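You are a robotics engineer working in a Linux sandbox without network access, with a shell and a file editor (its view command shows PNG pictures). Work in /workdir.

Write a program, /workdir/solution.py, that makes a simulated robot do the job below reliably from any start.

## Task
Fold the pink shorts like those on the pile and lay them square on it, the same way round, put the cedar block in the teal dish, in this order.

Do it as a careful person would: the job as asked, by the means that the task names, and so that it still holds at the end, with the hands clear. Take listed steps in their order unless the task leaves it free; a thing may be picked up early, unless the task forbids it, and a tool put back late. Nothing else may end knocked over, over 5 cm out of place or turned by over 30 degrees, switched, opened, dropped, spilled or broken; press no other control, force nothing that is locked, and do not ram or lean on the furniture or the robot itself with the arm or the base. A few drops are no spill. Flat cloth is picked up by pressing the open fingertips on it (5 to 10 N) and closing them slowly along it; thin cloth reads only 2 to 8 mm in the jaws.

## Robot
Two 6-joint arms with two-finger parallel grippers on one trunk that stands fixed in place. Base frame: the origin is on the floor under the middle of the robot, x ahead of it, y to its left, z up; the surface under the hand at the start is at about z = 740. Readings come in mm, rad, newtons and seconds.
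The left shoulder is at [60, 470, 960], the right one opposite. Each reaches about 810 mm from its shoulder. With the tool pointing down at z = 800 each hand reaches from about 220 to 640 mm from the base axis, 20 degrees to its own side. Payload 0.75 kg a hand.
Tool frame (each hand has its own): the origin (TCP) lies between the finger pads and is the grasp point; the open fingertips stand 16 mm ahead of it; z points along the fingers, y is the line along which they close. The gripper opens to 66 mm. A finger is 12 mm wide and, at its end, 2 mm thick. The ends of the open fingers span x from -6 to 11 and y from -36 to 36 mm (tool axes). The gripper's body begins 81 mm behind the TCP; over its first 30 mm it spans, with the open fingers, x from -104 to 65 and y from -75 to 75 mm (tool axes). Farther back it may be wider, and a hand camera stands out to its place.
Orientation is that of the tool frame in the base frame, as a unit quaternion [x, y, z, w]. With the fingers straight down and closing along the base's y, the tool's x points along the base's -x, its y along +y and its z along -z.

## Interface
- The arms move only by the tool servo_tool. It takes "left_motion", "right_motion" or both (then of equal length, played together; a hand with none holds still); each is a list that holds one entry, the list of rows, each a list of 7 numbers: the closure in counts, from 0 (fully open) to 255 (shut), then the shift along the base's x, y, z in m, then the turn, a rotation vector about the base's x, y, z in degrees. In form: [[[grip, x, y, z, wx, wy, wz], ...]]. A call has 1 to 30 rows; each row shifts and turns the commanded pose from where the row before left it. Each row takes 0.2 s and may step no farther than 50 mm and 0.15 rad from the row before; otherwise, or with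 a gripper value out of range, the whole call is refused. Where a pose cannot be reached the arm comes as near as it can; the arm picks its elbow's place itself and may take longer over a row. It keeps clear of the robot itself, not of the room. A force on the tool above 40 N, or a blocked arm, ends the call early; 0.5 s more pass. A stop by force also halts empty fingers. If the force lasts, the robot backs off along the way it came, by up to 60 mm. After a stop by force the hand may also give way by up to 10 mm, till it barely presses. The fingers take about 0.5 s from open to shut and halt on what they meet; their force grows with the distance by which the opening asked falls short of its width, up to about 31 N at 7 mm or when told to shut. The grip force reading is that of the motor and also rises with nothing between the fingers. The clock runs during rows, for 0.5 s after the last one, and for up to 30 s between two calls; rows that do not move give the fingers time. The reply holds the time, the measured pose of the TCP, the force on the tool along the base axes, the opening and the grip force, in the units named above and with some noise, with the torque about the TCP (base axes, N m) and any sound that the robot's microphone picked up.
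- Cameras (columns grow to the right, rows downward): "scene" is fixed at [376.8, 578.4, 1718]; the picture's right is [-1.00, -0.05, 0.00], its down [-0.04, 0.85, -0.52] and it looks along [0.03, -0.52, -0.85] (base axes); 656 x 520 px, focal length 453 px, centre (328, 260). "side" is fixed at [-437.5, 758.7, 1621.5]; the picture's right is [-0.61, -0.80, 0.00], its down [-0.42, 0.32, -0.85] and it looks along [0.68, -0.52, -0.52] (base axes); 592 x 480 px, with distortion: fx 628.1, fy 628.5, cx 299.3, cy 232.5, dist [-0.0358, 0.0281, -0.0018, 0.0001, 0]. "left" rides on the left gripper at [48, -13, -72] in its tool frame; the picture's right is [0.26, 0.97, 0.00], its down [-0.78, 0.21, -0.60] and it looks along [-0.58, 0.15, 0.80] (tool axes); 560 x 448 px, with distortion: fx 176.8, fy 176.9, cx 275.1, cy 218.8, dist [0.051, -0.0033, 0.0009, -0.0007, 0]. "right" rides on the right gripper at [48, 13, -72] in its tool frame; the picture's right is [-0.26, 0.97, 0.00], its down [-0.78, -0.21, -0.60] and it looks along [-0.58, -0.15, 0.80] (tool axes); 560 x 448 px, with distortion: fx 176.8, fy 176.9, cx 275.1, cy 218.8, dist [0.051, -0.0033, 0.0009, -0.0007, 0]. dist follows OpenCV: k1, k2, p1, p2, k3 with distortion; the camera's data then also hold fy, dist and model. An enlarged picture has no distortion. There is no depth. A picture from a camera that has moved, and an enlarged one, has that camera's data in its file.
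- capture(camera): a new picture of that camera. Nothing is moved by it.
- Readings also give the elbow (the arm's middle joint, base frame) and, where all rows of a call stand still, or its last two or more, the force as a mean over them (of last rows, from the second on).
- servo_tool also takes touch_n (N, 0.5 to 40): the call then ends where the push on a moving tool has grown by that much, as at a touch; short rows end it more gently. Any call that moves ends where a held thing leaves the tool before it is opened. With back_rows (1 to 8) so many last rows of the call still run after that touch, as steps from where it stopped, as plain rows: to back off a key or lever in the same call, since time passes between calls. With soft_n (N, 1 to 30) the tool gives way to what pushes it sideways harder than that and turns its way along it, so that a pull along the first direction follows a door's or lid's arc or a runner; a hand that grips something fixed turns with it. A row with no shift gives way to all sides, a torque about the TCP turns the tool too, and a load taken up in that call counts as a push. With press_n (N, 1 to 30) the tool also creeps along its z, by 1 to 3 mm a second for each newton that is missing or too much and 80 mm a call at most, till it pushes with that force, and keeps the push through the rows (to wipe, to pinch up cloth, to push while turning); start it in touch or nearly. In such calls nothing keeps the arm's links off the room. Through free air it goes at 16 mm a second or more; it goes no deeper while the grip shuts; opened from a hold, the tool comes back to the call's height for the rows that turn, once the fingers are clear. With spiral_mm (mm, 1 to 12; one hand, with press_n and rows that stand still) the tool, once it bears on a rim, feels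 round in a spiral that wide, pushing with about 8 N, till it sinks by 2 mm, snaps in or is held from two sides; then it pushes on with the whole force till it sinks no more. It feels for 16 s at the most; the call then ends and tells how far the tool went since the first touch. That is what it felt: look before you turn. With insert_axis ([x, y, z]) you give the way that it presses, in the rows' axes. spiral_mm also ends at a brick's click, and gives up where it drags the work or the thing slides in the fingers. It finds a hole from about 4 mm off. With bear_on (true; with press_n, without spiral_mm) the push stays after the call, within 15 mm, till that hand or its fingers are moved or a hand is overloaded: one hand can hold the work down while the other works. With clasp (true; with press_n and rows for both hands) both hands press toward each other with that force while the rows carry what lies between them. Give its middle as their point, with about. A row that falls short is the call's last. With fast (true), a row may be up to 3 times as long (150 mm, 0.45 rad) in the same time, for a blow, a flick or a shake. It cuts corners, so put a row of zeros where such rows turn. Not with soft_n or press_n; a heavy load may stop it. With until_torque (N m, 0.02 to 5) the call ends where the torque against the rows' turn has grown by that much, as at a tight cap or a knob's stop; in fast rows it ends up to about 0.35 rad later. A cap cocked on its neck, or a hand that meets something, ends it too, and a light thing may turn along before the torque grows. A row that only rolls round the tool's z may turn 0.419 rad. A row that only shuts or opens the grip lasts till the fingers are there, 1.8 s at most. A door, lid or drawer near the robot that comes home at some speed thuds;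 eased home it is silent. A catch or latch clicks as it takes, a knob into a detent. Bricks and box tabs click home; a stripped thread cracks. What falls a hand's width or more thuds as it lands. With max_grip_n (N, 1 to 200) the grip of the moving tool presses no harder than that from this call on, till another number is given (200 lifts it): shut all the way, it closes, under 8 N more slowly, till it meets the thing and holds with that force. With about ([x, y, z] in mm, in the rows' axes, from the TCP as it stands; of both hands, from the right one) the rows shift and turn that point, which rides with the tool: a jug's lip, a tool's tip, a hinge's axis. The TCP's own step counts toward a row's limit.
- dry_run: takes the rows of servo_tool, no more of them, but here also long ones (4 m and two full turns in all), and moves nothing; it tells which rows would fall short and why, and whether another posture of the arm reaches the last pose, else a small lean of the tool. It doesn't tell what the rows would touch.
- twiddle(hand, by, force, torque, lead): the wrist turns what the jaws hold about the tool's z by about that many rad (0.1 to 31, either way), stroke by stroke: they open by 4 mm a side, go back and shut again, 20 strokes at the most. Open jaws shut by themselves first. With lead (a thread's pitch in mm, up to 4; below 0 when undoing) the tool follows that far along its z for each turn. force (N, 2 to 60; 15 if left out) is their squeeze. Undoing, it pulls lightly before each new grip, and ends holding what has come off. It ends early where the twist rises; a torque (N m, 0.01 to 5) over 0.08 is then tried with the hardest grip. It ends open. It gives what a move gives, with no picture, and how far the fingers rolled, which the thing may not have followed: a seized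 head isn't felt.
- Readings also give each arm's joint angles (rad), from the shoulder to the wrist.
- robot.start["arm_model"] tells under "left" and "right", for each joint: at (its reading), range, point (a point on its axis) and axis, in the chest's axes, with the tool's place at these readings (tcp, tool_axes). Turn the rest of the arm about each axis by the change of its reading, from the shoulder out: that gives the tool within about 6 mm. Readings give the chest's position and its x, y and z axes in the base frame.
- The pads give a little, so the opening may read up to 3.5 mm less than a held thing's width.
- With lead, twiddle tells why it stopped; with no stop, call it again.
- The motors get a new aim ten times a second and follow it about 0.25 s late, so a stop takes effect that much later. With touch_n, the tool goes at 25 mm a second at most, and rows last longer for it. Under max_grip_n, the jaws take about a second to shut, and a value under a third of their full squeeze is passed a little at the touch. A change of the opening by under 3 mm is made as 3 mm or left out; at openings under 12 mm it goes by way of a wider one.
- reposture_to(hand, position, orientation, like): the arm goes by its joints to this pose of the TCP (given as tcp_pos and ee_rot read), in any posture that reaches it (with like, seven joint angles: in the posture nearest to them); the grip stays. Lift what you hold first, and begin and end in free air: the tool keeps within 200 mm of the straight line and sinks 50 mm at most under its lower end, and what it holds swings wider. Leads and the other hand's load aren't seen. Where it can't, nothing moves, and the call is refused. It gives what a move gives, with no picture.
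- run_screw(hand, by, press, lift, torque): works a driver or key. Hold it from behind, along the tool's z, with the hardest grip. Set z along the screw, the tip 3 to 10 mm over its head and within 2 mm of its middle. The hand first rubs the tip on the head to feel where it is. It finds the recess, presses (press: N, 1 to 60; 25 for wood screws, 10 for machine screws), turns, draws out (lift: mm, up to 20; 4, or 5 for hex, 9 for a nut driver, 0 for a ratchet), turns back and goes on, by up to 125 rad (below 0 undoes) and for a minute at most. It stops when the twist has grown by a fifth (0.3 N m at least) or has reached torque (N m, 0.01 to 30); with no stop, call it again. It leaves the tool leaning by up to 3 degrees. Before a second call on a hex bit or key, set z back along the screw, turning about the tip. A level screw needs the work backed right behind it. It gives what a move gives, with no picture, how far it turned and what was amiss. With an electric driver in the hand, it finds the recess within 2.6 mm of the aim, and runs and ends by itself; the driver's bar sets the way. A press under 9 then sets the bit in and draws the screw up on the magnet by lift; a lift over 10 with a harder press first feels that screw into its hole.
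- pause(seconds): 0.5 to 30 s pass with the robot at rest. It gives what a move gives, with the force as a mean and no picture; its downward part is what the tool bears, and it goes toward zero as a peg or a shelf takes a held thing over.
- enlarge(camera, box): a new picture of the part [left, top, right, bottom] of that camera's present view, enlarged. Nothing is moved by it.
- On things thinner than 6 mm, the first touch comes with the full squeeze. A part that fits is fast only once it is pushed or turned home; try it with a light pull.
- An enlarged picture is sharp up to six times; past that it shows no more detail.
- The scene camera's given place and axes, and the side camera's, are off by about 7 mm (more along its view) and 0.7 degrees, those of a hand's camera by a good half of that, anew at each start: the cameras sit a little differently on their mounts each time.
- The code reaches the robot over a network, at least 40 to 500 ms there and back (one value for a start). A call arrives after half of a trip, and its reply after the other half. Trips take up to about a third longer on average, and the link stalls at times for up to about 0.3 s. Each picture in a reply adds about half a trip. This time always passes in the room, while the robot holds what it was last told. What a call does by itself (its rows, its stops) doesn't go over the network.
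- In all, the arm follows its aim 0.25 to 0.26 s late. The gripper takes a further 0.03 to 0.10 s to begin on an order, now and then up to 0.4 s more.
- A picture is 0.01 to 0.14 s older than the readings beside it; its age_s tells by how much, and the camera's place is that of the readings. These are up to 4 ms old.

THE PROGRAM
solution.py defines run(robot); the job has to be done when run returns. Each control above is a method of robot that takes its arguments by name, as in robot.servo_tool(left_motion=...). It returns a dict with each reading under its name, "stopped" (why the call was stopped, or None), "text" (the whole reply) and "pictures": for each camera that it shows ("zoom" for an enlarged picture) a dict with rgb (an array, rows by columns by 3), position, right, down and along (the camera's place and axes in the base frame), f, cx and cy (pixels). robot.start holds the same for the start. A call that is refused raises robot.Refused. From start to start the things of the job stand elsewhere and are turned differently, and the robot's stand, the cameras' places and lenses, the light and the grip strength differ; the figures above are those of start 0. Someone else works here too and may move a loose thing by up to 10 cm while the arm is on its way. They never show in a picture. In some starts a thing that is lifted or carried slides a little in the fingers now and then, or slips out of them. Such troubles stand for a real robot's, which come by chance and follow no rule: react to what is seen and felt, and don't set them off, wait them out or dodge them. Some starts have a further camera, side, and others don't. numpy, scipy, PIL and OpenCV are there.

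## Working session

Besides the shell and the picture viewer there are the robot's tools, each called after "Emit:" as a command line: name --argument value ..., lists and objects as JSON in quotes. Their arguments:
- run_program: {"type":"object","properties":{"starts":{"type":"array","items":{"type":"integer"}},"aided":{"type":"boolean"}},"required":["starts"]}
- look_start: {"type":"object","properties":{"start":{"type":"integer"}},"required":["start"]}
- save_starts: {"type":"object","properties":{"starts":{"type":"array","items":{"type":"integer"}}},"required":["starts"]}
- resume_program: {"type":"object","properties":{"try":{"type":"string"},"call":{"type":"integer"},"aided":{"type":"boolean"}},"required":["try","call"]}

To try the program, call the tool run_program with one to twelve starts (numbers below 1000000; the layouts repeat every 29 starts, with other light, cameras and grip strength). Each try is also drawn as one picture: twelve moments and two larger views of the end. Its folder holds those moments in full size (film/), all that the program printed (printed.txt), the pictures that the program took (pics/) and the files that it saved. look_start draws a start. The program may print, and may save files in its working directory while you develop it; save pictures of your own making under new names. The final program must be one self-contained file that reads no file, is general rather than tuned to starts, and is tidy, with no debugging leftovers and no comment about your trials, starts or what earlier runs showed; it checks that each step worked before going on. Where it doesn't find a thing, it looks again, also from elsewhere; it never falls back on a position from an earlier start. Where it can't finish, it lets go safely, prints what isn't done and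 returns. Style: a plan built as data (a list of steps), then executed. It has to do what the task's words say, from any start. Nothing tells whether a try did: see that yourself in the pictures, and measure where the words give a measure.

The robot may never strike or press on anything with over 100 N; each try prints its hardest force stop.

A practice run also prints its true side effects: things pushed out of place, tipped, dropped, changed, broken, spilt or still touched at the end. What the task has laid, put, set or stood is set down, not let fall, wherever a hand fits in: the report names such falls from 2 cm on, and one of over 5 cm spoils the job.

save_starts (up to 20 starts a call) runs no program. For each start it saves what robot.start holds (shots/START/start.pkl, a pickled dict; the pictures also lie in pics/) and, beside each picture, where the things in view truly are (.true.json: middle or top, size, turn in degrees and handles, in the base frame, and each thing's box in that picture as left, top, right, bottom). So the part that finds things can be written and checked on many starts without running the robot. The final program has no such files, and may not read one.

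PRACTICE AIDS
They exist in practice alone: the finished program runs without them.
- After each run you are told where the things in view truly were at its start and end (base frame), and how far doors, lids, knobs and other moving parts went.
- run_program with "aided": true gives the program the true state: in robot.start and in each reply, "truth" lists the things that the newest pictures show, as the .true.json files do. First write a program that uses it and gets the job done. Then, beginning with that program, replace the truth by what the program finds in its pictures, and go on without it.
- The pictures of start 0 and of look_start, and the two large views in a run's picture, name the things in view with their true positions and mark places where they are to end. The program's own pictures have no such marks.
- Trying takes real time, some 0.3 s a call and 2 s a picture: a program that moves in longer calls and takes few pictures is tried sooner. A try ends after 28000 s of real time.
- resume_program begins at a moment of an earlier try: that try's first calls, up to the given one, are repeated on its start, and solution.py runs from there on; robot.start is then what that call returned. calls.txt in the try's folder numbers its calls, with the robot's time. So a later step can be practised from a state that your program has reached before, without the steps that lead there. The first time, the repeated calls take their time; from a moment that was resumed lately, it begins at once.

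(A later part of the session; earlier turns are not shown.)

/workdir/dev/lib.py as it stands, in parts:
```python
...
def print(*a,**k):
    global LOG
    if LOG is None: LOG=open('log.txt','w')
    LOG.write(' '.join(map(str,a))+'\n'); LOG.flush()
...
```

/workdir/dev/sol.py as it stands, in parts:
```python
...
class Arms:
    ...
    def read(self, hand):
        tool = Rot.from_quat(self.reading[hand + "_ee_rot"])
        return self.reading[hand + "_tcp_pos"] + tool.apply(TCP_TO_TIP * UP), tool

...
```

View /workdir/dev/v.png

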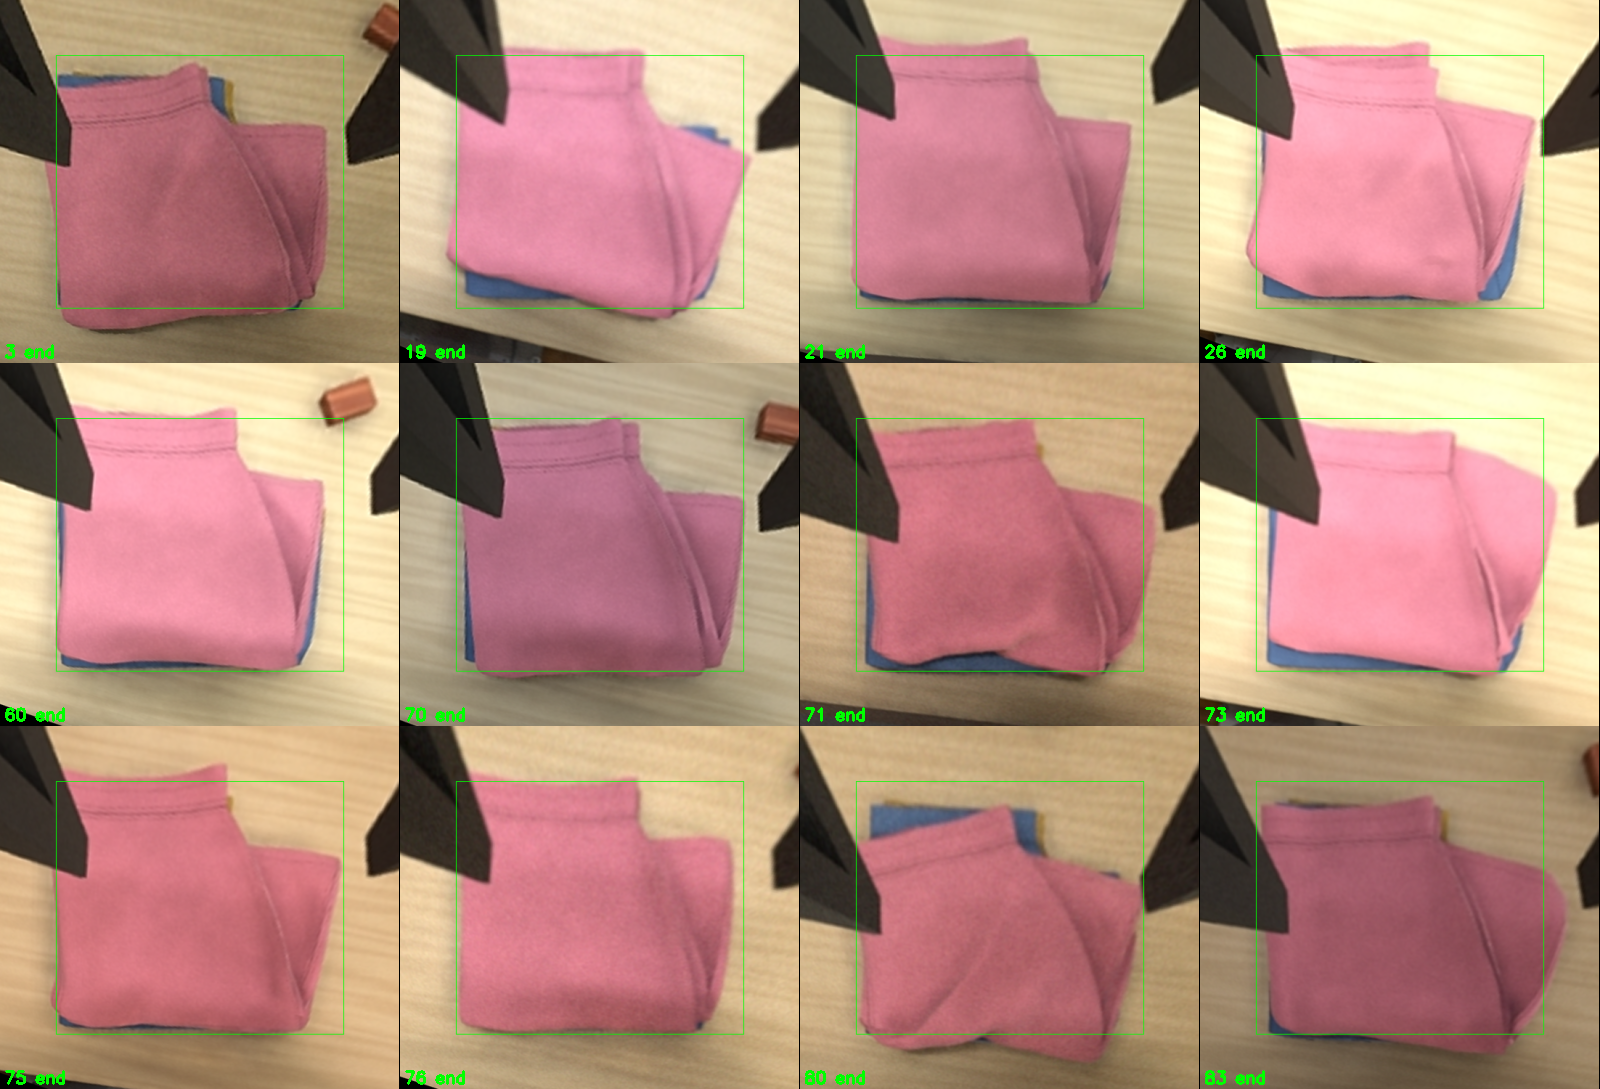

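```bash
cd /workdir; cat > dev/lg.sh <<'E'
# lg.sh RUN START FROM TO [width]
awk "/STEP $3/,/STEP $4/" /workdir/runs/$1_start$2/log.txt | sed -e 's/ M\[[^]]*\]//g' -e 's/ tilt=[^ ]*//g' -e 's/ g=[0-9.]*//g' -e 's/ t=[0-9.]*//' | cut -c1-${5:-220}
E
for s in 19 60 80; do echo == $s; bash dev/lg.sh 026 $s take_across see_packet | grep -v "SNAP\|pinch:44[5-9]\|RESULT hang"; done
```

```text
== 19
STEP take_across W=804
89 press:427 l[403,180,764] e[-5,4,4] F[-7,3,4] w=66.0 a[0.2,1.6,-0.7] r[369,-5,756] e[-2,-1,2] F[-2,-3,4] w=66.0 a[-0.0,1.1,0.0] 
90 press:431 l[407,177,744] e[-5,4,6] F[-6,4,6] w=66.0 a[0.1,1.6,-0.5] r[372,-2,747] e[-1,2,15] F[-10,-14,15] w=65.8 a[0.4,0.8,0.1] 
91 press:436 l[408,176,743] e[-4,3,9] F[-8,4,10] w=65.7 a[-0.4,1.3,-0.8] 
98 pinch:450 l[409,175,742] e[-3,2,9] F[0,0,6] w=7.6 a[-0.4,1.2,-0.3] r[374,0,747] e[1,4,15] F[0,0,11] w=8.1 a[1.5,-0.0,0.5] 
101 take_across:814 l[403,176,779] e[-4,2,-6] F[10,-4,-9] w=7.3 a[0.3,2.1,-0.5] r[366,-4,767] e[-6,-6,-18] F[2,3,-7] w=7.0 a[-1.4,2.1,0.2] 
STEP lay_on_pile W=1062
104 lay_on_pile:855 l[408,176,1037] e[1,2,-9] F[2,-2,-8] w=5.0 a[1.1,3.0,-0.6] r[371,5,1032] e[-2,3,-14] F[-2,-4,-8] w=7.0 a[-1.4,2.0,0.4] 
105 lay_on_pile:858 l[533,-74,1013] e[-1,3,-4] F[-11,14,-2] w=4.6 a[1.3,1.6,-0.9] r[575,-244,1016] e[-4,2,-1] F[-5,-1,1] w=7.0 a[-0.1,2.4,0.9] 
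108 lay_on_pile:862 l[323,-121,803] e[9,5,9] F[1,-3,6] w=4.3 a[-0.4,0.0,0.0] r[361,-295,805] e[2,1,11] F[2,1,2] w=7.0 a[0.8,0.5,-0.0] 
 n: off [-11  -7  -9  -1 -11  38  38  38  39] 38 -7 -0.6;
111 lay_on_pile:870 l[313,-118,795] e[14,7,1] F[8,-12,2] w=4.3 a[0.1,0.3,0.1] r[343,-296,798] e[-2,-1,4] F[10,7,-6] w=7.0 a[-0.0,2.1,0.1] 
 n: off [-12  -9 -13 -14 -13  34  31  29  21] 28 -11 -2.8;
114 lay_on_pile:870 l[300,-118,795] e[16,7,1] F[8,-13,0] w=4.3 a[0.0,0.2,0.2] r[328,-296,798] e[-2,-1,4] F[9,6,-6] w=7.0 a[-0.0,2.1,-0.1] 
 n: off [-12 -13 -18 -14 -18  28  27  23   8] 20 -13 -4.8;
117 lay_on_pile:870 l[287,-119,795] e[17,7,1] F[8,-12,1] w=4.3 a[0.2,0.2,0.2] r[314,-297,798] e[-2,-1,4] F[8,7,-6] w=7.0 a[-0.1,2.0,-0.2] 
 n: off [-12 -15 -19 -13 -17  18  17  12  -9] 8 -12 -6.1;
120 lay_on_pile:870 l[283,-119,795] e[17,7,1] F[8,-13,0] w=4.3 a[0.1,0.1,0.2] r[313,-297,798] e[-2,-2,4] F[8,7,-4] w=7.0 a[-0.1,2.0,-0.2] 
 n: off [-12 -15 -19 -12  -1  16  15  10 -16] 5 -10 -6.6;
 n: pulled [54. 42.] aside 10;
 RESULT laid2 HR,HL,WL,WR,S [[155,-309,1],[160,-322,11],[279,-216,2],[268,-193,34],[299,-19,7]] 64.0 pile [404,-215] 14.0
124 lay_on_pile:873 l[268,-122,792] e[2,4,-2] F[2,-6,-1] w=26.6 a[0.2,1.0,-0.6] r[313,-297,798] e[-3,-2,4] F[4,2,-5] w=26.1 a[-0.3,1.9,-0.1] 
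125 lay_on_pile:874 l[212,-131,794] e[3,8,-12] F[3,-11,-6] w=26.4 a[1.6,-1.3,-0.8] r[253,-310,803] e[-5,-3,7] F[-6,-5,2] w=25.9 a[0.2,1.3,0.2] !! left hand out of reach, approached as far as the arm can: row 4 (row 4: th
126 lay_on_pile:875 l[212,-81,873] e[3,3,-8] F[4,-12,-5] w=26.4 a[1.3,-1.0,-0.7] r[252,-311,895] e[-6,-4,-1] F[1,1,-6] w=25.9 a[-0.3,2.6,0.2] 
STEP see_packet W=1510
== 60
STEP take_across W=864
88 press:427 l[417,193,766] e[-2,2,5] F[-2,1,4] w=65.9 a[-0.2,1.2,-0.8] r[384,28,757] e[0,-1,1] F[2,4,4] w=66.0 a[0.0,-0.5,-0.1] 
89 press:431 l[419,190,750] e[-1,1,12] F[-10,5,16] w=65.1 a[-1.1,0.7,-1.2] r[385,31,748] e[2,2,15] F[-3,-5,16] w=66.0 a[0.9,-0.9,0.4] 
96 pinch:450 l[422,189,750] e[2,0,12] F[-5,3,13] w=8.8 a[-1.2,0.6,-0.3] r[390,33,748] e[6,4,15] F[-3,-5,13] w=6.8 a[1.5,-1.5,-0.0] 
99 take_across:814 l[414,189,778] e[-4,0,-7] F[10,-6,-9] w=7.3 a[-0.1,2.2,-0.6] r[381,29,762] e[-5,-6,-23] F[2,2,-7] w=6.5 a[-1.7,1.1,0.3] 
STEP lay_on_pile W=1208
102 lay_on_pile:855 l[419,190,1035] e[1,2,-11] F[2,-1,-7] w=7.2 a[0.5,2.7,-0.5] r[386,38,1019] e[0,3,-27] F[2,2,-8] w=6.4 a[-2.4,1.1,0.3] 
103 lay_on_pile:858 l[534,-80,1006] e[0,3,-11] F[-12,16,-1] w=7.0 a[1.0,1.7,-0.8] r[566,-236,1011] e[-3,0,-6] F[-9,-5,-2] w=6.4 a[0.2,1.3,0.6] 
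106 lay_on_pile:862 l[323,-115,798] e[11,6,4] F[2,-1,6] w=7.4 a[-0.7,-0.1,0.0] r[350,-273,800] e[4,1,6] F[3,1,3] w=6.4 a[1.2,-0.7,-0.2] 
 n: off [-20 -21 -20   7   7  22  29  24  37] 28 -12 0.2;
109 lay_on_pile:870 l[313,-110,794] e[17,6,0] F[10,-12,0] w=8.5 a[-0.5,-0.3,0.1] r[334,-272,794] e[3,-3,0] F[9,6,-4] w=6.5 a[0.5,0.2,-0.2] 
 n: off [-18 -20 -21   7   6  15  23  20  27] 21 -11 -0.2;
112 lay_on_pile:870 l[301,-105,794] e[20,7,0] F[9,-12,1] w=8.6 a[-0.4,-0.3,0.4] r[318,-268,794] e[2,-2,0] F[10,6,-4] w=6.5 a[0.5,0.2,-0.3] 
 n: off [-13 -16 -19   8   8  28  18  15  13] 17 -7 -4.6;
115 lay_on_pile:870 l[289,-107,794] e[22,9,0] F[9,-12,0] w=8.7 a[-0.3,-0.3,0.7] r[308,-270,795] e[3,-1,1] F[10,7,-5] w=6.4 a[0.5,0.2,-0.3] 
 n: off [-13 -15 -18   8   8  20  11   6   3] 8 -6 -5.0;
118 lay_on_pile:870 l[285,-108,794] e[21,10,0] F[3,2,3] w=8.6 a[-0.3,-0.3,0.7] r[305,-271,794] e[2,-1,0] F[9,7,-5] w=6.4 a[0.4,0.3,-0.2] 
 n: off [-13 -14 -18   8   8  16   8   3  -1] 5 -6 -5.0;
 n: pulled [54. 42.] aside 12;
 RESULT laid2 HR,HL,WL,WR,S [[192,-304,1],[209,-300,7],[278,-213,-8],[284,-210,27],[303,-26,13]] 46.0 pile [400,-197] 10.0
122 lay_on_pile:873 l[266,-114,793] e[2,4,-1] F[1,-2,2] w=27.0 a[-0.3,0.7,-0.5] r[303,-271,794] e[0,-1,0] F[4,4,-6] w=26.5 a[0.2,0.4,-0.1] 
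123 lay_on_pile:874 l[210,-120,793] e[4,8,-13] F[3,-5,-5] w=26.5 a[0.8,0.1,-0.2] r[243,-282,800] e[-2,-2,4] F[-5,-6,1] w=26.4 a[0.5,-0.4,-0.2] 
124 lay_on_pile:875 l[205,-71,870] e[-1,2,-11] F[4,-12,-6] w=26.9 a[0.6,0.6,-0.3] r[242,-282,894] e[-3,-2,-2] F[-1,-1,-7] w=26.4 a[-0.1,0.8,-0.1] 
STEP see_packet W=1643
== 80
STEP take_across W=719
80 press:427 l[412,177,762] e[-7,3,1] F[-8,4,4] w=63.6 a[-0.0,1.3,-0.5] r[404,-15,754] e[-2,-1,0] F[1,2,4] w=65.5 a[-0.0,-0.1,0.2] 
81 press:431 l[421,171,746] e[-3,-1,7] F[-9,5,13] w=65.5 a[-0.8,0.5,-1.2] r[406,-13,743] e[-2,1,11] F[-10,-12,18] w=65.8 a[0.3,-0.2,0.5] 
82 press:436 l[422,170,746] e[-3,-1,11] F[-10,5,16] w=65.5 a[-1.0,0.3,-1.4] 
89 pinch:450 l[428,170,745] e[4,-2,11] F[0,1,9] w=4.8 a[-1.2,0.3,0.2] r[406,-11,743] e[-2,3,11] F[-5,-6,13] w=6.7 a[1.1,-0.9,0.2] 
92 take_across:814 l[416,173,780] e[-3,4,-5] F[10,-4,-9] w=4.1 a[0.2,1.6,-0.2] r[401,-15,768] e[-6,-5,-17] F[10,14,-6] w=6.5 a[-0.8,0.9,0.2] 
95 loosen:823 l[415,171,750] e[-3,2,6] F[-7,4,9] w=4.1 a[-0.2,1.2,-0.3] r[401,-16,744] e[-6,-6,0] F[-10,-15,5] w=6.5 a[-0.4,0.2,0.0] 
96 loosen:824 l[416,170,748] e[-3,1,4] F[-3,3,5] w=65.3 a[-0.5,1.1,-0.4] 
97 loosen:825 l[414,171,795] e[-5,2,-9] F[10,-4,-7] w=65.3 a[-0.1,1.6,-0.1] 
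98 press:427 l[410,157,761] e[-8,2,1] F[-7,4,6] w=65.3 a[-0.2,1.5,-0.6] 
99 press:431 l[419,152,746] e[-5,-1,8] F[-8,4,13] w=65.0 a[-1.0,0.6,-1.1] 
100 press:436 l[420,151,746] e[-4,-2,11] F[-8,6,16] w=64.8 a[-1.2,0.2,-1.1] 
107 pinch:450 l[425,151,746] e[1,-2,11] F[-5,2,11] w=7.2 a[-1.1,0.6,0.3] 
110 take_across:814 l[416,153,779] e[-1,3,-6] F[10,-4,-9] w=7.2 a[0.4,1.9,-0.2] r[400,-14,767] e[-6,-4,-18] F[13,18,-6] w=6.5 a[-0.6,0.9,-0.1] 
STEP lay_on_pile W=1367
113 lay_on_pile:855 l[415,153,1035] e[-2,3,-11] F[1,-1,-8] w=7.0 a[0.9,2.8,-0.5] r[405,-7,1022] e[-1,3,-24] F[1,1,-7] w=6.5 a[-1.8,1.3,0.5] 
114 lay_on_pile:858 l[550,-146,1005] e[-1,-3,-12] F[-6,6,9] w=7.0 a[1.2,2.0,-0.7] r[566,-302,1016] e[-3,1,-1] F[0,0,3] w=6.5 a[0.1,0.6,0.3] 
117 lay_on_pile:862 l[349,-150,797] e[24,8,3] F[10,-14,5] w=7.7 a[-0.4,-1.3,0.5] r[348,-318,800] e[5,-1,6] F[3,0,2] w=6.2 a[0.9,-0.9,0.4] 
 n: off [-72  21  26  10   9  12  16   6  26] 18 11 4.7;
120 lay_on_pile:870 l[341,-150,797] e[26,10,3] F[11,-12,4] w=7.7 a[-0.3,-1.0,0.5] r[330,-321,794] e[1,-2,0] F[9,5,-5] w=6.2 a[0.3,0.2,-0.1] 
 n: off [ 9 19 21  7  4  7 12 15 14] 13 10 3.3;
123 lay_on_pile:870 l[332,-153,797] e[25,9,3] F[11,-12,4] w=7.7 a[-0.2,-0.7,0.5] r[316,-324,794] e[0,-1,0] F[10,6,-3] w=6.2 a[0.4,0.2,-0.1] 
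 n: off [ 9 16 14  0 -6 -1  4  8 -2] 3 7 1.6;
126 lay_on_pile:870 l[328,-155,798] e[21,10,4] F[-1,11,5] w=7.4 a[-0.1,-0.5,0.3] r[311,-325,794] e[0,-1,0] F[8,7,-4] w=6.2 a[0.4,0.2,-0.1] 
 n: off [ 9 12 11 -2 -7 -6 -3  4 -7] -3 5 1.4;
 n: pulled [28. 33.] aside -6;
 RESULT laid2 HR,HL,WL,WR,S [[151,-291,2],[176,-316,13],[278,-162,-6],[285,-187,3],[272,6,20]] 53.0 pile [412,-239] 4.0
130 lay_on_pile:873 l[308,-161,794] e[2,4,0] F[-4,9,3] w=24.2 a[0.1,0.7,-0.4] r[308,-327,793] e[-3,-2,-1] F[6,4,0] w=26.4 a[0.2,0.3,0.3] 
131 lay_on_pile:874 l[259,-158,793] e[11,10,-13] F[4,-4,-3] w=24.5 a[1.0,0.4,0.7] r[247,-330,799] e[-4,-2,3] F[-7,-4,1] w=26.4 a[0.3,-0.3,0.2] 
132 lay_on_pile:875 l[245,-112,865] e[-2,1,-16] F[6,-14,-5] w=27.1 a[1.3,1.0,-0.2] r[247,-327,896] e[-4,2,0] F[-1,1,-7] w=26.4 a[-0.1,0.7,0.0] 
STEP see_packet W=1742
```

```bash
cd /workdir; bash dev/lg.sh 026 73 return_pile deliver_block 250; echo; bash dev/lg.sh 026 21 deliver_block zzz 230 | head -70
```

```text
STEP return_pile W=2078
 n: shove [ 414.5 -249.7    7.9] way [ -11.4 -153.6   -1.6] u 35;
134 push:719 r[421,-65,754] e[-5,5,2] F[3,4,2] w=0.0 a[0.6,-1.0,0.8] 
135 push:722 r[418,-129,751] e[-8,12,3] F[9,12,6] w=0.0 a[0.9,-0.5,1.2] 
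136 push:722 r[417,-178,751] e[-6,14,7] F[8,12,5] w=0.0 a[1.5,-0.9,1.2] 
137 push:722 r[420,-229,752] e[-1,14,11] F[6,10,13] w=0.0 a[1.8,-1.6,1.2] 
138 push:724 r[415,-208,878] e[-2,-4,-13] F[1,1,-7] w=0.0 a[-1.0,0.8,0.1] 
139 see_pile:696 r[395,-405,1074] e[2,-1,-6] F[2,1,-6] w=65.6 a[-1.3,1.2,0.4] 
 FIND PACKET [388.0,-412.6,-9.3] err[9.0,-10.6,-7.3] 0.78 0.61 r[0.2,1.2,0.9,4.9,0.2,0.3]off[-8,2,8]
 n: shove [ 379.9 -418.7   -3. ] way [  11.6 -138.3    7.6] u -32;
143 push:719 r[357,-226,762] e[1,15,10] F[7,12,11] w=0.0 a[1.6,-1.7,1.4] 
144 push:722 r[355,-279,760] e[3,28,18] F[4,16,22] w=0.0 a[2.7,-2.4,2.2] 
145 push:722 r[359,-308,762] e[10,47,26] F[-6,-4,9] w=0.0 a[3.5,-4.1,2.4] !! stopped in row 3 (right hand): the force on the tool passed its limit at 45 N (t
146 push:724 r[356,-269,901] e[0,-1,-12] F[2,0,-6] w=0.0 a[-1.0,1.0,0.1] 
147 see_pile:696 r[382,-553,1076] e[1,4,-4] F[-7,2,-6] w=66.0 a[-0.8,0.6,0.6] 
 FIND PACKET [391.0,-500.1,-8.2] err[8.0,-18.1,-6.2] 0.73 0.74 r[-1.9,1.5,2.4,6.9,8.9,-0.7]off[2,3,16]
 n: shove [ 383.  -506.3   -1.8] way [  8.5 -50.6   6.5] u -72;
151 push:719 r[318,-308,762] e[2,20,10] F[0,11,23] w=0.0 a[1.5,-1.7,1.1] 
152 push:722 r[322,-318,762] e[10,48,19] F[0,-5,10] w=0.0 a[3.1,-3.3,2.5] !! stopped in row 2 (right hand): the force on the tool passed its limit at 43 N (t
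153 push:724 r[314,-275,905] e[-5,3,-7] F[1,0,-6] w=0.0 a[-0.8,0.8,-0.1] 
154 see_pile:696 r[378,-551,1075] e[-3,6,-5] F[-7,1,-6] w=66.0 a[-0.4,0.5,0.3] 
 FIND PACKET [395.8,-516.6,-9.7] err[7.8,-23.6,-8.7] 0.74 0.59 r[-0.2,2.1,1.3,7.7,1.6,-0.2]off[-5,6,9]
 n: shove [ 387.7 -522.7   -3.4] way [  3.9 -34.2   8. ] u -85;
158 push:719 r[313,-316,765] e[0,26,13] F[0,2,3] w=0.0 a[0.6,-0.3,-0.6] !! stopped in row 17 (right hand): the force on the tool passed its limit at 40 N (
159 push:724 r[309,-279,910] e[-1,-3,-6] F[2,0,-6] w=0.0 a[-1.0,0.4,-0.3] 
160 see_pile:696 r[381,-556,1076] e[-1,1,-4] F[-8,2,-6] w=66.0 a[-0.8,0.6,-0.0] 
 FIND PACKET [395.6,-516.9,-9.9] err[7.6,-23.9,-8.9] 0.74 0.61 r[-0.1,2.0,1.3,7.4,1.7,-0.1]off[-5,6,9]
 n: shove [ 387.5 -522.9   -3.6] way [  4.1 -34.    8.2] u -85;
164 push:719 r[316,-322,767] e[2,20,15] F[2,3,-1] w=0.0 a[0.1,-0.5,-0.5] !! stopped in row 17 (right hand): the force on the tool passed its limit at 40 N (
165 push:724 r[313,-284,910] e[0,-2,-7] F[1,1,-6] w=0.0 a[-0.5,0.6,-0.1] 
166 see_pile:696 r[382,-555,1081] e[1,2,1] F[-8,2,-6] w=65.6 a[-0.6,0.4,0.3] 
 FIND PACKET [395.8,-517.1,-10.0] err[7.8,-24.1,-8.0] 0.73 0.59 r[-0.1,2.1,1.3,7.4,1.5,-0.4]off[-6,6,9]
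 n: shove [ 387.7 -523.    -3.7] way [  3.9 -33.9   8.4] u -85;
170 push:719 r[320,-321,766] e[5,20,14] F[2,2,1] w=0.0 a[0.2,-0.7,0.0] !! stopped in row 17 (right hand): the force on the tool passed its limit at 40 N (
171 push:724 r[316,-284,910] e[0,-3,-6] F[1,0,-6] w=0.0 a[-0.6,0.4,0.1] 
172 see_pile:696 r[381,-556,1080] e[-1,1,0] F[-8,1,-5] w=66.0 a[-0.8,0.4,0.3] 
 FIND PACKET [395.8,-517.0,-10.0] err[7.8,-24.0,-8.0] 0.73 0.6 r[-0.1,2.0,1.4,7.5,2.0,-0.5]off[-5,6,10]
STEP deliver_block W=2354

STEP deliver_block W=1757
150 deliver_block:981 l[337,418,1020] e[-3,-2,0] F[-6,0,-5] w=66.0 a[-0.6,-0.0,-0.1] 
151 look_for:897 r[466,-403,1016] e[-4,-3,-4] F[-9,-2,-3] w=66.0 a[-0.6,0.4,0.1] 
 FIND BLOCK [708.3,-246.3,15.2] err[-10.7,5.7,23.2] 0.54 0.61 r[0.0,0.0,0.0,0.0,0.0,0.0]off[-1,-3,-1]
155 draw_block:933 r[467,-403,1017] e[-3,-3,-3] F[-8,-2,-2] w=66.0 a[-0.5,0.2,0.1] 
156 hover:921 r[673,-258,843] e[-5,-1,-7] F[-12,-5,2] w=66.0 a[-0.6,1.0,-0.6] 
 FIND BLOCK [720.4,-248.5,83.4] err[1.4,3.5,1.4] 0.53 1.0 r[0.5,0.4,0.2,3.3,-2.7,-3.1]off[-5,0,-4]
160 press:427 r[717,-249,773] e[-4,0,-7] F[-18,-6,4] w=8.1 a[-0.5,0.7,-0.6] 
161 press:431 r[724,-246,769] e[1,2,8] F[-16,-4,11] w=8.1 a[0.1,-0.9,-0.3] 
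162 draw_block:938 r[627,-280,770] e[8,4,9] F[12,5,6] w=8.1 a[0.4,-2.0,-0.4] 
163 draw_block:939 r[616,-285,832] e[-4,-1,-19] F[2,0,-7] w=8.1 a[-0.6,1.4,-0.3] 
164 deliver_block:981 l[340,418,1022] e[0,-2,2] F[-3,0,-2] w=66.0 a[-0.6,-0.2,-0.1] 
165 look_for:897 r[521,-247,958] e[1,-1,-2] F[-13,-6,-3] w=8.1 a[-1.1,-0.3,0.0] 
 FIND BLOCK [619.1,-281.6,84.1] err[0.1,4.4,1.1] 0.65 1.0 r[0.5,0.2,0.1,1.0,-1.7,-1.1]off[-4,-1,-2]
169 take_block:947 r[520,-247,958] e[0,0,-2] F[-9,-4,-1] w=66.0 a[-1.0,0.0,0.0] 
170 hover:921 r[614,-299,846] e[-3,-2,-4] F[-18,-4,-1] w=66.0 a[0.3,0.5,-0.6] 
 FIND BLOCK [621.3,-281.0,82.2] err[2.3,5.0,-0.8] 0.54 1.0 r[0.1,0.5,0.2,4.2,-0.5,-0.9]off[-2,-1,-1]
174 take_block:955 r[620,-280,778] e[-1,-1,-2] F[1,1,4] w=66.0 a[0.6,0.1,0.1] 
175 take_block:957 r[619,-281,747] e[-3,-2,-2] F[-3,-1,4] w=66.0 a[0.6,0.3,0.0] 
176 take_block:960 r[620,-281,745] e[-3,-2,-4] F[1,0,2] w=35.1 a[0.5,0.4,-0.1] 
177 deliver_block:990 r[613,-282,776] e[-9,-4,-23] F[3,1,-8] w=35.1 a[-0.0,2.1,-0.1] 
178 deliver_block:995 r[540,-245,781] e[-4,-5,-14] F[12,6,-6] w=35.1 a[-0.8,1.0,-0.0] 
179 set_block:970 r[407,-6,778] e[-3,-7,-2] F[-9,-10,3] w=35.1 a[-0.2,0.3,-0.2] 
180 set_block:971 r[412,1,747] e[-1,-6,4] F[-9,-12,10] w=35.1 a[0.1,0.3,-0.4] 
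181 set_block:972 r[409,3,746] e[-3,-5,3] F[-4,-5,13] w=52.8 a[-0.1,0.7,-1.2] 
182 set_block:974 r[406,-9,821] e[-6,-6,-21] F[1,1,-7] w=54.1 a[-1.2,1.2,0.1] 
183 deliver_block:981 r[339,-420,1017] e[-1,0,-3] F[5,1,-4] w=66.0 a[-0.4,0.6,0.2] 
184 look_for:897 l[345,2,958] e[-5,2,-2] F[-8,14,-4] w=66.0 a[0.2,-0.0,-0.5] 
 FIND BLOCK [415.8,-4.4,87.2] err[-0.2,4.6,-0.8] 0.7 1.0 l[-0.1,-0.3,-0.1,-1.7,1.0,-0.9]off[2,10,2]
188 take_block:947 l[346,2,959] e[-4,2,-1] F[-8,14,-4] w=66.0 a[0.3,-0.1,-0.3] 
189 hover:921 l[413,7,847] e[-3,2,-3] F[-7,7,1] w=66.0 a[0.4,1.4,0.1] 
 FIND BLOCK [414.1,-4.1,39.3] err[-1.9,4.9,41.3] 0.56 0.69 l[-0.0,-0.1,-0.0,-0.4,0.0,0.1]off[11,-2,1]
193 take_block:955 l[411,-4,781] e[-2,1,1] F[2,-2,4] w=66.0 a[0.4,1.2,-0.2] 
194 take_block:957 l[428,-5,767] e[14,1,20] F[-2,6,15] w=66.0 a[-1.7,-0.3,0.9] 
195 take_block:958 l[419,-3,749] e[5,3,16] F[-10,14,19] w=64.5 a[-0.4,0.7,0.4] 
196 take_block:960 l[425,-8,748] e[11,-1,14] F[12,-12,11] w=21.3 a[-1.4,-0.2,0.0] 
197 take_block:963 l[415,-1,750] e[1,5,17] F[11,-12,2] w=54.1 a[1.1,1.9,0.3] !! stopped in row 1 (left hand): the force on the tool passed its limit at 43 N (th
198 take_block:964 l[412,2,827] e[-3,3,-13] F[0,0,-6] w=66.0 a[1.3,1.3,0.3] 
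199 deliver_block:981 r[339,-420,1019] e[-1,0,-1] F[-3,-1,-1] w=66.0 a[-0.3,0.4,0.0] 
200 look_for:897 l[357,-6,957] e[2,-1,-3] F[-4,7,-5] w=66.0 a[2.3,1.0,-0.1] 
 FIND BLOCK [419.4,2.0,50.6] err[4.4,3.0,1.6] 0.63 1.0 l[0.2,-0.0,-0.0,-0.2,-0.9,-0.1]off[0,11,0]
204 take_block:947 l[358,-6,958] e[2,-1,-2] F[-4,6,-5] w=66.0 a[2.4,0.9,-0.1] 
205 hover:921 l[434,20,854] e[-1,0,4] F[-17,15,-1] w=66.0 a[0.3,0.1,0.6] 
 FIND BLOCK [424.5,-3.5,55.6] err[9.5,-2.5,6.6] 0.51 0.94 l[0.1,-0.2,-0.1,-1.7,-0.6,0.1]off[7,-6,1]
209 take_block:955 l[422,-7,788] e[-1,-1,8] F[1,-1,4] w=66.0 a[0.3,-0.3,-0.1] 
210 take_block:957 l[422,-6,751] e[-1,-2,7] F[4,-4,3] w=66.0 a[-0.1,-0.2,-0.0] 
211 take_block:960 l[425,-6,749] e[1,-2,5] F[-5,4,4] w=21.1 a[-0.5,-0.4,0.2] 
212 take_block:963 l[420,-4,751] e[-4,0,7] F[-9,10,8] w=65.0 a[0.3,0.6,0.1] 
213 take_block:964 l[419,-3,820] e[-4,1,-14] F[2,-2,-6] w=66.0 a[1.0,1.5,0.1] 
214 deliver_block:981 r[339,-420,1019] e[-1,0,-1] F[-1,-1,-1] w=66.0 a[-0.3,0.5,0.0] 
215 look_for:897 l[361,1,965] e[1,-1,5] F[-9,16,-4] w=66.0 a[1.8,0.4,-0.3] 
 FIND BLOCK [418.6,2.5,51.2] err[4.6,2.5,-0.8] 0.62 1.0 l[0.1,-0.1,-0.0,-0.4,-0.5,-0.3]off[0,11,0]
219 take_block:947 l[361,1,965] e[2,-1,5] F[-6,10,-4] w=66.0 a[1.9,0.4,-0.3] 
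220 hover:921 l[431,18,854] e[-1,-1,4] F[-17,16,-1] w=66.0 a[0.2,0.1,0.3] 
 FIND BLOCK [422.0,-2.3,56.5] err[8.0,-2.3,4.5] 0.5 1.0 l[0.2,-0.2,-0.1,-1.7,-1.4,-0.1]off[7,-6,0]
224 take_block:955 l[421,-7,789] e[0,-3,9] F[1,-1,4] w=66.0 a[0.3,-0.4,-0.1] 
225 take_block:957 l[421,-4,752] e[0,-2,9] F[2,-3,4] w=66.0 a[0.2,-0.3,-0.1] 
226 take_block:960 l[421,-3,748] e[0,-1,4] F[8,-7,2] w=0.0 a[0.1,-0.1,0.1] 
227 take_block:963 l[417,-1,750] e[-3,1,6] F[0,0,1] w=29.9 a[0.7,0.8,0.2] !! stopped in row 1 (left hand): the force on the tool passed its limit at 40 N (th
228 take_block:964 l[415,0,822] e[-2,1,-18] F[1,-1,-7] w=66.0 a[0.5,0.8,-0.1] 
229 deliver_block:981 r[339,-420,1019] e[-1,0,-1] F[0,0,0] w=66.0 a[-0.3,0.5,0.0] 
230 look_for:897 l[363,1,964] e[4,-2,4] F[-9,15,-4] w=66.0 a[2.6,0.2,-0.6] 
 FIND BLOCK [486.4,54.4,52.4] err[7.4,2.4,0.4] 0.63 0.94 l[-0.0,-0.4,-0.1,-1.5,0.1,0.4]off[2,9,1]
234 take_block:947 l[363,1,964] e[4,-2,4] F[-4,8,-2] w=66.0 a[2.5,0.2,-0.4] 
235 hover:921 l[495,71,853] e[1,-1,3] F[-17,12,-1] w=66.0 a[0.0,-0.6,0.2] 
 FIND BLOCK [490.0,48.9,57.5] err[11.0,-3.1,5.5] 0.58 0.81 l[0.2,-0.3,-0.1,-2.0,-1.2,-0.1]off[8,-3,0]
239 take_block:955 l[490,43,787] e[2,-3,7] F[2,-2,4] w=66.0 a[-0.1,-1.0,0.0] 
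240 take_block:957 l[489,44,752] e[1,-5,7] F[0,0,3] w=66.0 a[-0.2,-0.9,-0.1] 
241 take_block:960 l[490,45,750] e[2,-3,5] F[13,-9,6] w=21.1 a[-0.6,-0.5,0.3] 
242 take_block:963 l[488,46,751] e[1,-3,6] F[-3,2,5] w=65.5 a[-0.4,-0.5,0.2] 
```

```bash
cd /workdir; cat > dev/foldgeo.py <<'E'
import re,glob,sys,json,numpy as np
np.set_printoptions(linewidth=200,suppress=True)
rows=[]
for d in sorted(sum([glob.glob(f'/workdir/runs/{r}_start*') for r in sys.argv[1:]],[])):
    L=open(d+'/log.txt').read().split('\n')
    def snap(tag,last=True):
        c=[l for l in L if l.startswith(' SNAP '+tag+' ')]
        if not c: return None
        p=c[-1].split(); return np.array(json.loads(p[3])+[json.loads(p[4])],float)
    H=snap('halved'); res=[l for l in L if l.startswith(' RESULT end')]
    if H is None or not res: continue
    R=np.array(json.loads(res[-1].split()[3]),float); R2=np.array(json.loads([l for l in L if l.startswith(' RESULT laid2')][-1].split()[3]),float)
    i=[k for k,l in enumerate(L) if l.startswith('STEP take_across')][0]
    sh=[l for l in L[i:] if ' pinch:' in l and ' l[' in l and ' r[' in l][-1]
    l,r=[np.array(json.loads(re.search(' '+h+r'(\[[^]]*\])',sh).group(1)),float)[:2] for h in 'lr']
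    fit=json.loads([x for x in L if 'FIND HALVED' in x][-1].split()[2])
    v=(l-r)/np.linalg.norm(l-r); u=np.array([v[1],-v[0]])
    q=(H[:,:2]-l)@np.array([u,v]).T; q[:,0]=abs(q[:,0])
    hem=q[:2].mean(0); W=q[2:4].mean(0); S=q[4]
    ang=lambda S,W:np.degrees(np.arctan2(W[0]-S[0],S[1]-W[1]))
    f=lambda R:np.array([R[:2,0].mean(),R[:2,1].mean()-R[4,1],R[4,0],R[2:4,0].mean(),R[2:4,1].mean()-R[4,1]])
    lw=[x for x in L[i:] if 'lay_on_pile:' in x][2]
    print(d[-11:].strip('/s').ljust(12),'pred hem u,dv | S u | W u,dv',np.array([hem[0],hem[1]-S[1],S[0],W[0],W[1]-S[1]]).round().astype(int),'Sv',int(S[1]),'laid',f(R2).round().astype(int),'end',f(R).round().astype(int),'Sv',int(R[4,1]),'Hv',int(R[:2,1].min()),re.findall(r'w=([\d.]+)',lw),np.round(fit[2:]))
    rows.append(np.r_[hem[0],hem[1]-S[1],S[0],W[0],W[1]-S[1],f(R2),f(R)])
A=np.array(rows); print(A.mean(0).round()); print(A.std(0).round()); print(np.corrcoef(A[:,1],A[:,6])[0,1],np.corrcoef(A[:,1],A[:,11])[0,1])
E
python3 dev/foldgeo.py 025 026
```

```text
025_start0   pred hem u,dv | S u | W u,dv [ 206 -336  235  232 -150] Sv 86 laid [ 212 -281  284  274 -192] end [ 210 -279  280  270 -188] Sv -10 Hv -296 ['7.4', '7.3'] [ -6. -11.  -9.]
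025_start10  pred hem u,dv | S u | W u,dv [ 204 -315  236  262 -177] Sv 53 laid [ 196 -279  279  272 -187] end [ 196 -284  272  269 -187] Sv -16 Hv -301 ['6.9', '7.2'] [ -3. -15.  16.]
025_start19  pred hem u,dv | S u | W u,dv [ 198 -312  244  231 -140] Sv 53 laid [ 179 -272  299  263 -178] end [ 180 -274  301  264 -180] Sv -32 Hv -314 ['2.7', '6.8'] [ -6. -16.  26.]
025_start21  pred hem u,dv | S u | W u,dv [ 192 -337  234  267 -178] Sv 80 laid [ 202 -281  301  294 -186] end [ 202 -284  299  295 -188] Sv -18 Hv -308 ['4.7', '7.3'] [-9. -3. -3.]
025_start23  pred hem u,dv | S u | W u,dv [ 202 -314  243  237 -127] Sv 56 laid [ 179 -267  286  286 -178] end [ 179 -280  261  274 -176] Sv 0 Hv -307 ['7.3', '6.8'] [ -4. -14.   5.]
025_start26  pred hem u,dv | S u | W u,dv [ 193 -318  232  259 -186] Sv 70 laid [ 214 -270  310  279 -182] end [ 214 -275  305  278 -184] Sv -24 Hv -303 ['6.5', '6.2'] [ -6. -12.  -8.]
025_start28  pred hem u,dv | S u | W u,dv [ 195 -334  246  225 -161] Sv 82 laid [ 191 -316  263  276 -186] end [ 192 -323  244  266 -187] Sv 8 Hv -315 ['7.0', '7.0'] [-1. -0. -9.]
025_start3   pred hem u,dv | S u | W u,dv [ 196 -331  245  220 -157] Sv 83 laid [ 176 -282  284  286 -192] end [ 176 -287  273  280 -191] Sv 6 Hv -306 ['6.9', '6.9'] [-1. -7. -3.]
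025_start33  pred hem u,dv | S u | W u,dv [ 194 -339  234  260 -185] Sv 85 laid [ 186 -298  284  294 -178] end [ 186 -309  262  286 -178] Sv 5 Hv -314 ['7.1', '6.4'] [ -2.  11. -13.]
025_start37  pred hem u,dv | S u | W u,dv [ 209 -307  245  221 -159] Sv 68 laid [ 188 -298  263  268 -186] end [ 190 -298  263  268 -188] Sv -6 Hv -306 ['6.5', '6.5'] [  1. -14.  14.]
025_start5   pred hem u,dv | S u | W u,dv [ 195 -323  244  244 -159] Sv 67 laid [ 200 -294  285  284 -187] end [ 200 -302  270  274 -184] Sv 5 Hv -304 ['7.2', '7.2'] [-1. -8. 10.]
025_start7   pred hem u,dv | S u | W u,dv [ 196 -330  237  238 -157] Sv 72 laid [ 184 -312  274  271 -186] end [ 185 -316  268  268 -188] Sv 6 Hv -313 ['6.4', '6.3'] [ 1. -8. -0.]
026_start19  pred hem u,dv | S u | W u,dv [ 191 -318  244  263 -181] Sv 66 laid [ 158 -296  299  274 -186] end [ 157 -308  285  270 -185] Sv -8 Hv -322 ['4.3', '7.0'] [-8. -5. 10.]
026_start21  pred hem u,dv | S u | W u,dv [ 196 -336  235  244 -159] Sv 86 laid [ 190 -293  298  288 -186] end [ 190 -294  296  288 -186] Sv -13 Hv -311 ['5.5', '7.0'] [ -9. -10.  -8.]
026_start26  pred hem u,dv | S u | W u,dv [ 165 -326  234  264 -186] Sv 83 laid [ 203 -284  279  272 -176] end [ 203 -291  275  270 -184] Sv -13 Hv -307 ['6.3', '6.4'] [ -9. -10. -19.]
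026_start3   pred hem u,dv | S u | W u,dv [ 196 -336  241  264 -186] Sv 84 laid [ 193 -300  258  282 -191] end [ 193 -304  245  270 -186] Sv 21 Hv -302 ['6.4', '6.9'] [ 0. -8. -3.]
026_start60  pred hem u,dv | S u | W u,dv [ 205 -317  244  222 -158] Sv 70 laid [ 200 -276  303  281 -186] end [ 200 -285  289  277 -186] Sv -17 Hv -304 ['7.4', '6.4'] [ -9.  -6. -22.]
026_start70  pred hem u,dv | S u | W u,dv [ 200 -333  235  238 -141] Sv 73 laid [ 175 -292  271  276 -186] end [ 175 -294  266  273 -184] Sv -4 Hv -317 ['7.9', '7.9'] [ -4. -25.   1.]
026_start71  pred hem u,dv | S u | W u,dv [ 193 -337  244  216 -163] Sv 83 laid [ 175 -309  274  287 -180] end [ 176 -315  262  285 -182] Sv 6 Hv -331 ['6.4', '6.3'] [-1. -7.  3.]
026_start73  pred hem u,dv | S u | W u,dv [ 220 -307  227  244 -179] Sv 67 laid [ 210 -280  295  263 -188] end [ 212 -296  274  258 -188] Sv -21 Hv -321 ['4.0', '4.4'] [ -6. -17. -15.]
026_start75  pred hem u,dv | S u | W u,dv [ 184 -341  239  267 -185] Sv 84 laid [ 182 -308  293  284 -186] end [ 184 -312  284  282 -184] Sv -3 Hv -316 ['7.8', '7.8'] [-10.  -8. -26.]
026_start76  pred hem u,dv | S u | W u,dv [ 209 -313  247  233 -147] Sv 72 laid [ 207 -284  283  272 -186] end [ 206 -284  282  272 -186] Sv -14 Hv -301 ['6.8', '7.5'] [  0. -11.  -3.]
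026_start80  pred hem u,dv | S u | W u,dv [ 200 -326  243  225 -160] Sv 76 laid [ 164 -310  272  282 -180] end [ 164 -335  214  260 -184] Sv 33 Hv -313 ['7.7', '6.2'] [-0. -2. 15.]
026_start83  pred hem u,dv | S u | W u,dv [ 193 -369  214  219 -153] Sv 96 laid [ 178 -320  278  272 -186] end [ 179 -334  259  265 -188] Sv 5 Hv -335 ['4.9', '7.0'] [ -6.  15. -22.]
[ 197. -327.  238.  241. -164.  189. -292.  284.  278. -185.  190. -298.  272.  273. -185.]
[10. 14.  7. 17. 16. 15. 15. 13.  8.  4. 15. 17. 20.  9.  3.]
0.6160316609741263 0.5447977060615675
```

```bash
cd /workdir; cat dev/mv.py; python3 dev/mv.py half 4 400 026 halved
```

```text
import sys,glob,cv2,json,numpy as np
sys.path.insert(0,'/workdir/dev')
from geo import *
import sol
# usage: mv.py view cols width run tags [starts]   view: scene/side/left/right (raw), top (scene from above), htop (right cam from above), ltop
view,cols,W,run,tags=sys.argv[1],int(sys.argv[2]),int(sys.argv[3]),sys.argv[4],sys.argv[5].split(','); ims=[]
ds=sorted(glob.glob(f'/workdir/runs/{run}_start*'),key=lambda f:int(f.split('start')[1]))
cam={'top':'scene','half':'scene','pack':'right','spack':'scene','ltop':'left','rtop':'right'}.get(view,view)
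for d in ds:
    s=d.split('start')[1]
    if len(sys.argv)>6 and s not in sys.argv[6:]: continue
    L=open(d+'/log.txt').read().split('\n'); st=json.load(open(d+'/state.json')); caps=[int(l.split()[0]) for l in open(d+'/calls.txt') if 'capture' in l or 'enlarge' in l]; al=[f for f in sorted(glob.glob(f'{d}/pics/*.png')) if '/000_' not in f]; fs=[(n,f) for n,f in zip(caps,al) if f.endswith(cam+'.png')]
    for tag in tags:
        n=int(tag) if tag.isdigit() else next((int(l.split()[2]) for l in L[::-1] if l.startswith(f' SNAP {tag} ')),None)
        if n is None: continue
        f=[f for k,f in fs if k<=n][-1]; p=load(f); im=p['rgb']; P=sol.Picture(cam,p,st['errors'][cam])
        def rect(F,u,v,z,s):
            U,V=np.meshgrid(np.arange(*u,-s),np.arange(*v,-s),indexing='ij'); uv=P.pixels(F.at(U,V,z)).astype(np.float32)
            return cv2.remap(p['rgb'],uv[...,0],uv[...,1],cv2.INTER_CUBIC)
        if view in('top','ltop','rtop'): im=grid(rect(sol.Frame(0,0,0),(800,120),(480,-560),746,1.5),(120,800),(-560,480),1.5)
        elif view=='half': im=grid(rect(sol.Frame(0,0,0),(740,140),(300,-180),748,1),(140,740),(-180,300),1)
        elif view in('pack','spack'):
            t=[l for l in L if l.startswith(f' RESULT {tag} ')][-1].split(); im=rect(sol.Frame(*json.loads(t[-2]),float(t[-1])),(200,-200),(220,-220),783,.8); cv2.rectangle(im,(77,76),(473,424),(0,255,0),1)
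        elif cam in('scene','side'):
            uv=project(p,np.array([[x,y,z] for x in(170,720) for y in(-480,330) for z in(740,950)]))
            lo=np.maximum(np.nanmin(uv,0),0).astype(int); hi=np.minimum(np.nanmax(uv,0),im.shape[1::-1]).astype(int); im=im[lo[1]:hi[1],lo[0]:hi[0]]
        H=int(W*(0.8 if view in('scene','side','left','right') else im.shape[0]/im.shape[1])); k=min(W/im.shape[1],H/im.shape[0])
        im=cv2.resize(im,None,fx=k,fy=k,interpolation=cv2.INTER_AREA if k<1 else cv2.INTER_CUBIC); o=np.zeros((H,W,3),np.uint8); o[:im.shape[0],:im.shape[1]]=im[:H,:W]
        cv2.putText(o,f'{s} {tag}',(4,H-6),0,0.55,(0,255,0),2); ims.append(o)
while len(ims)%cols: ims.append(ims[0]*0)
cv2.imwrite('/workdir/dev/v.png',np.vstack([np.hstack(ims[i:i+cols]) for i in range(0,len(ims),cols)])[...,::-1])
```

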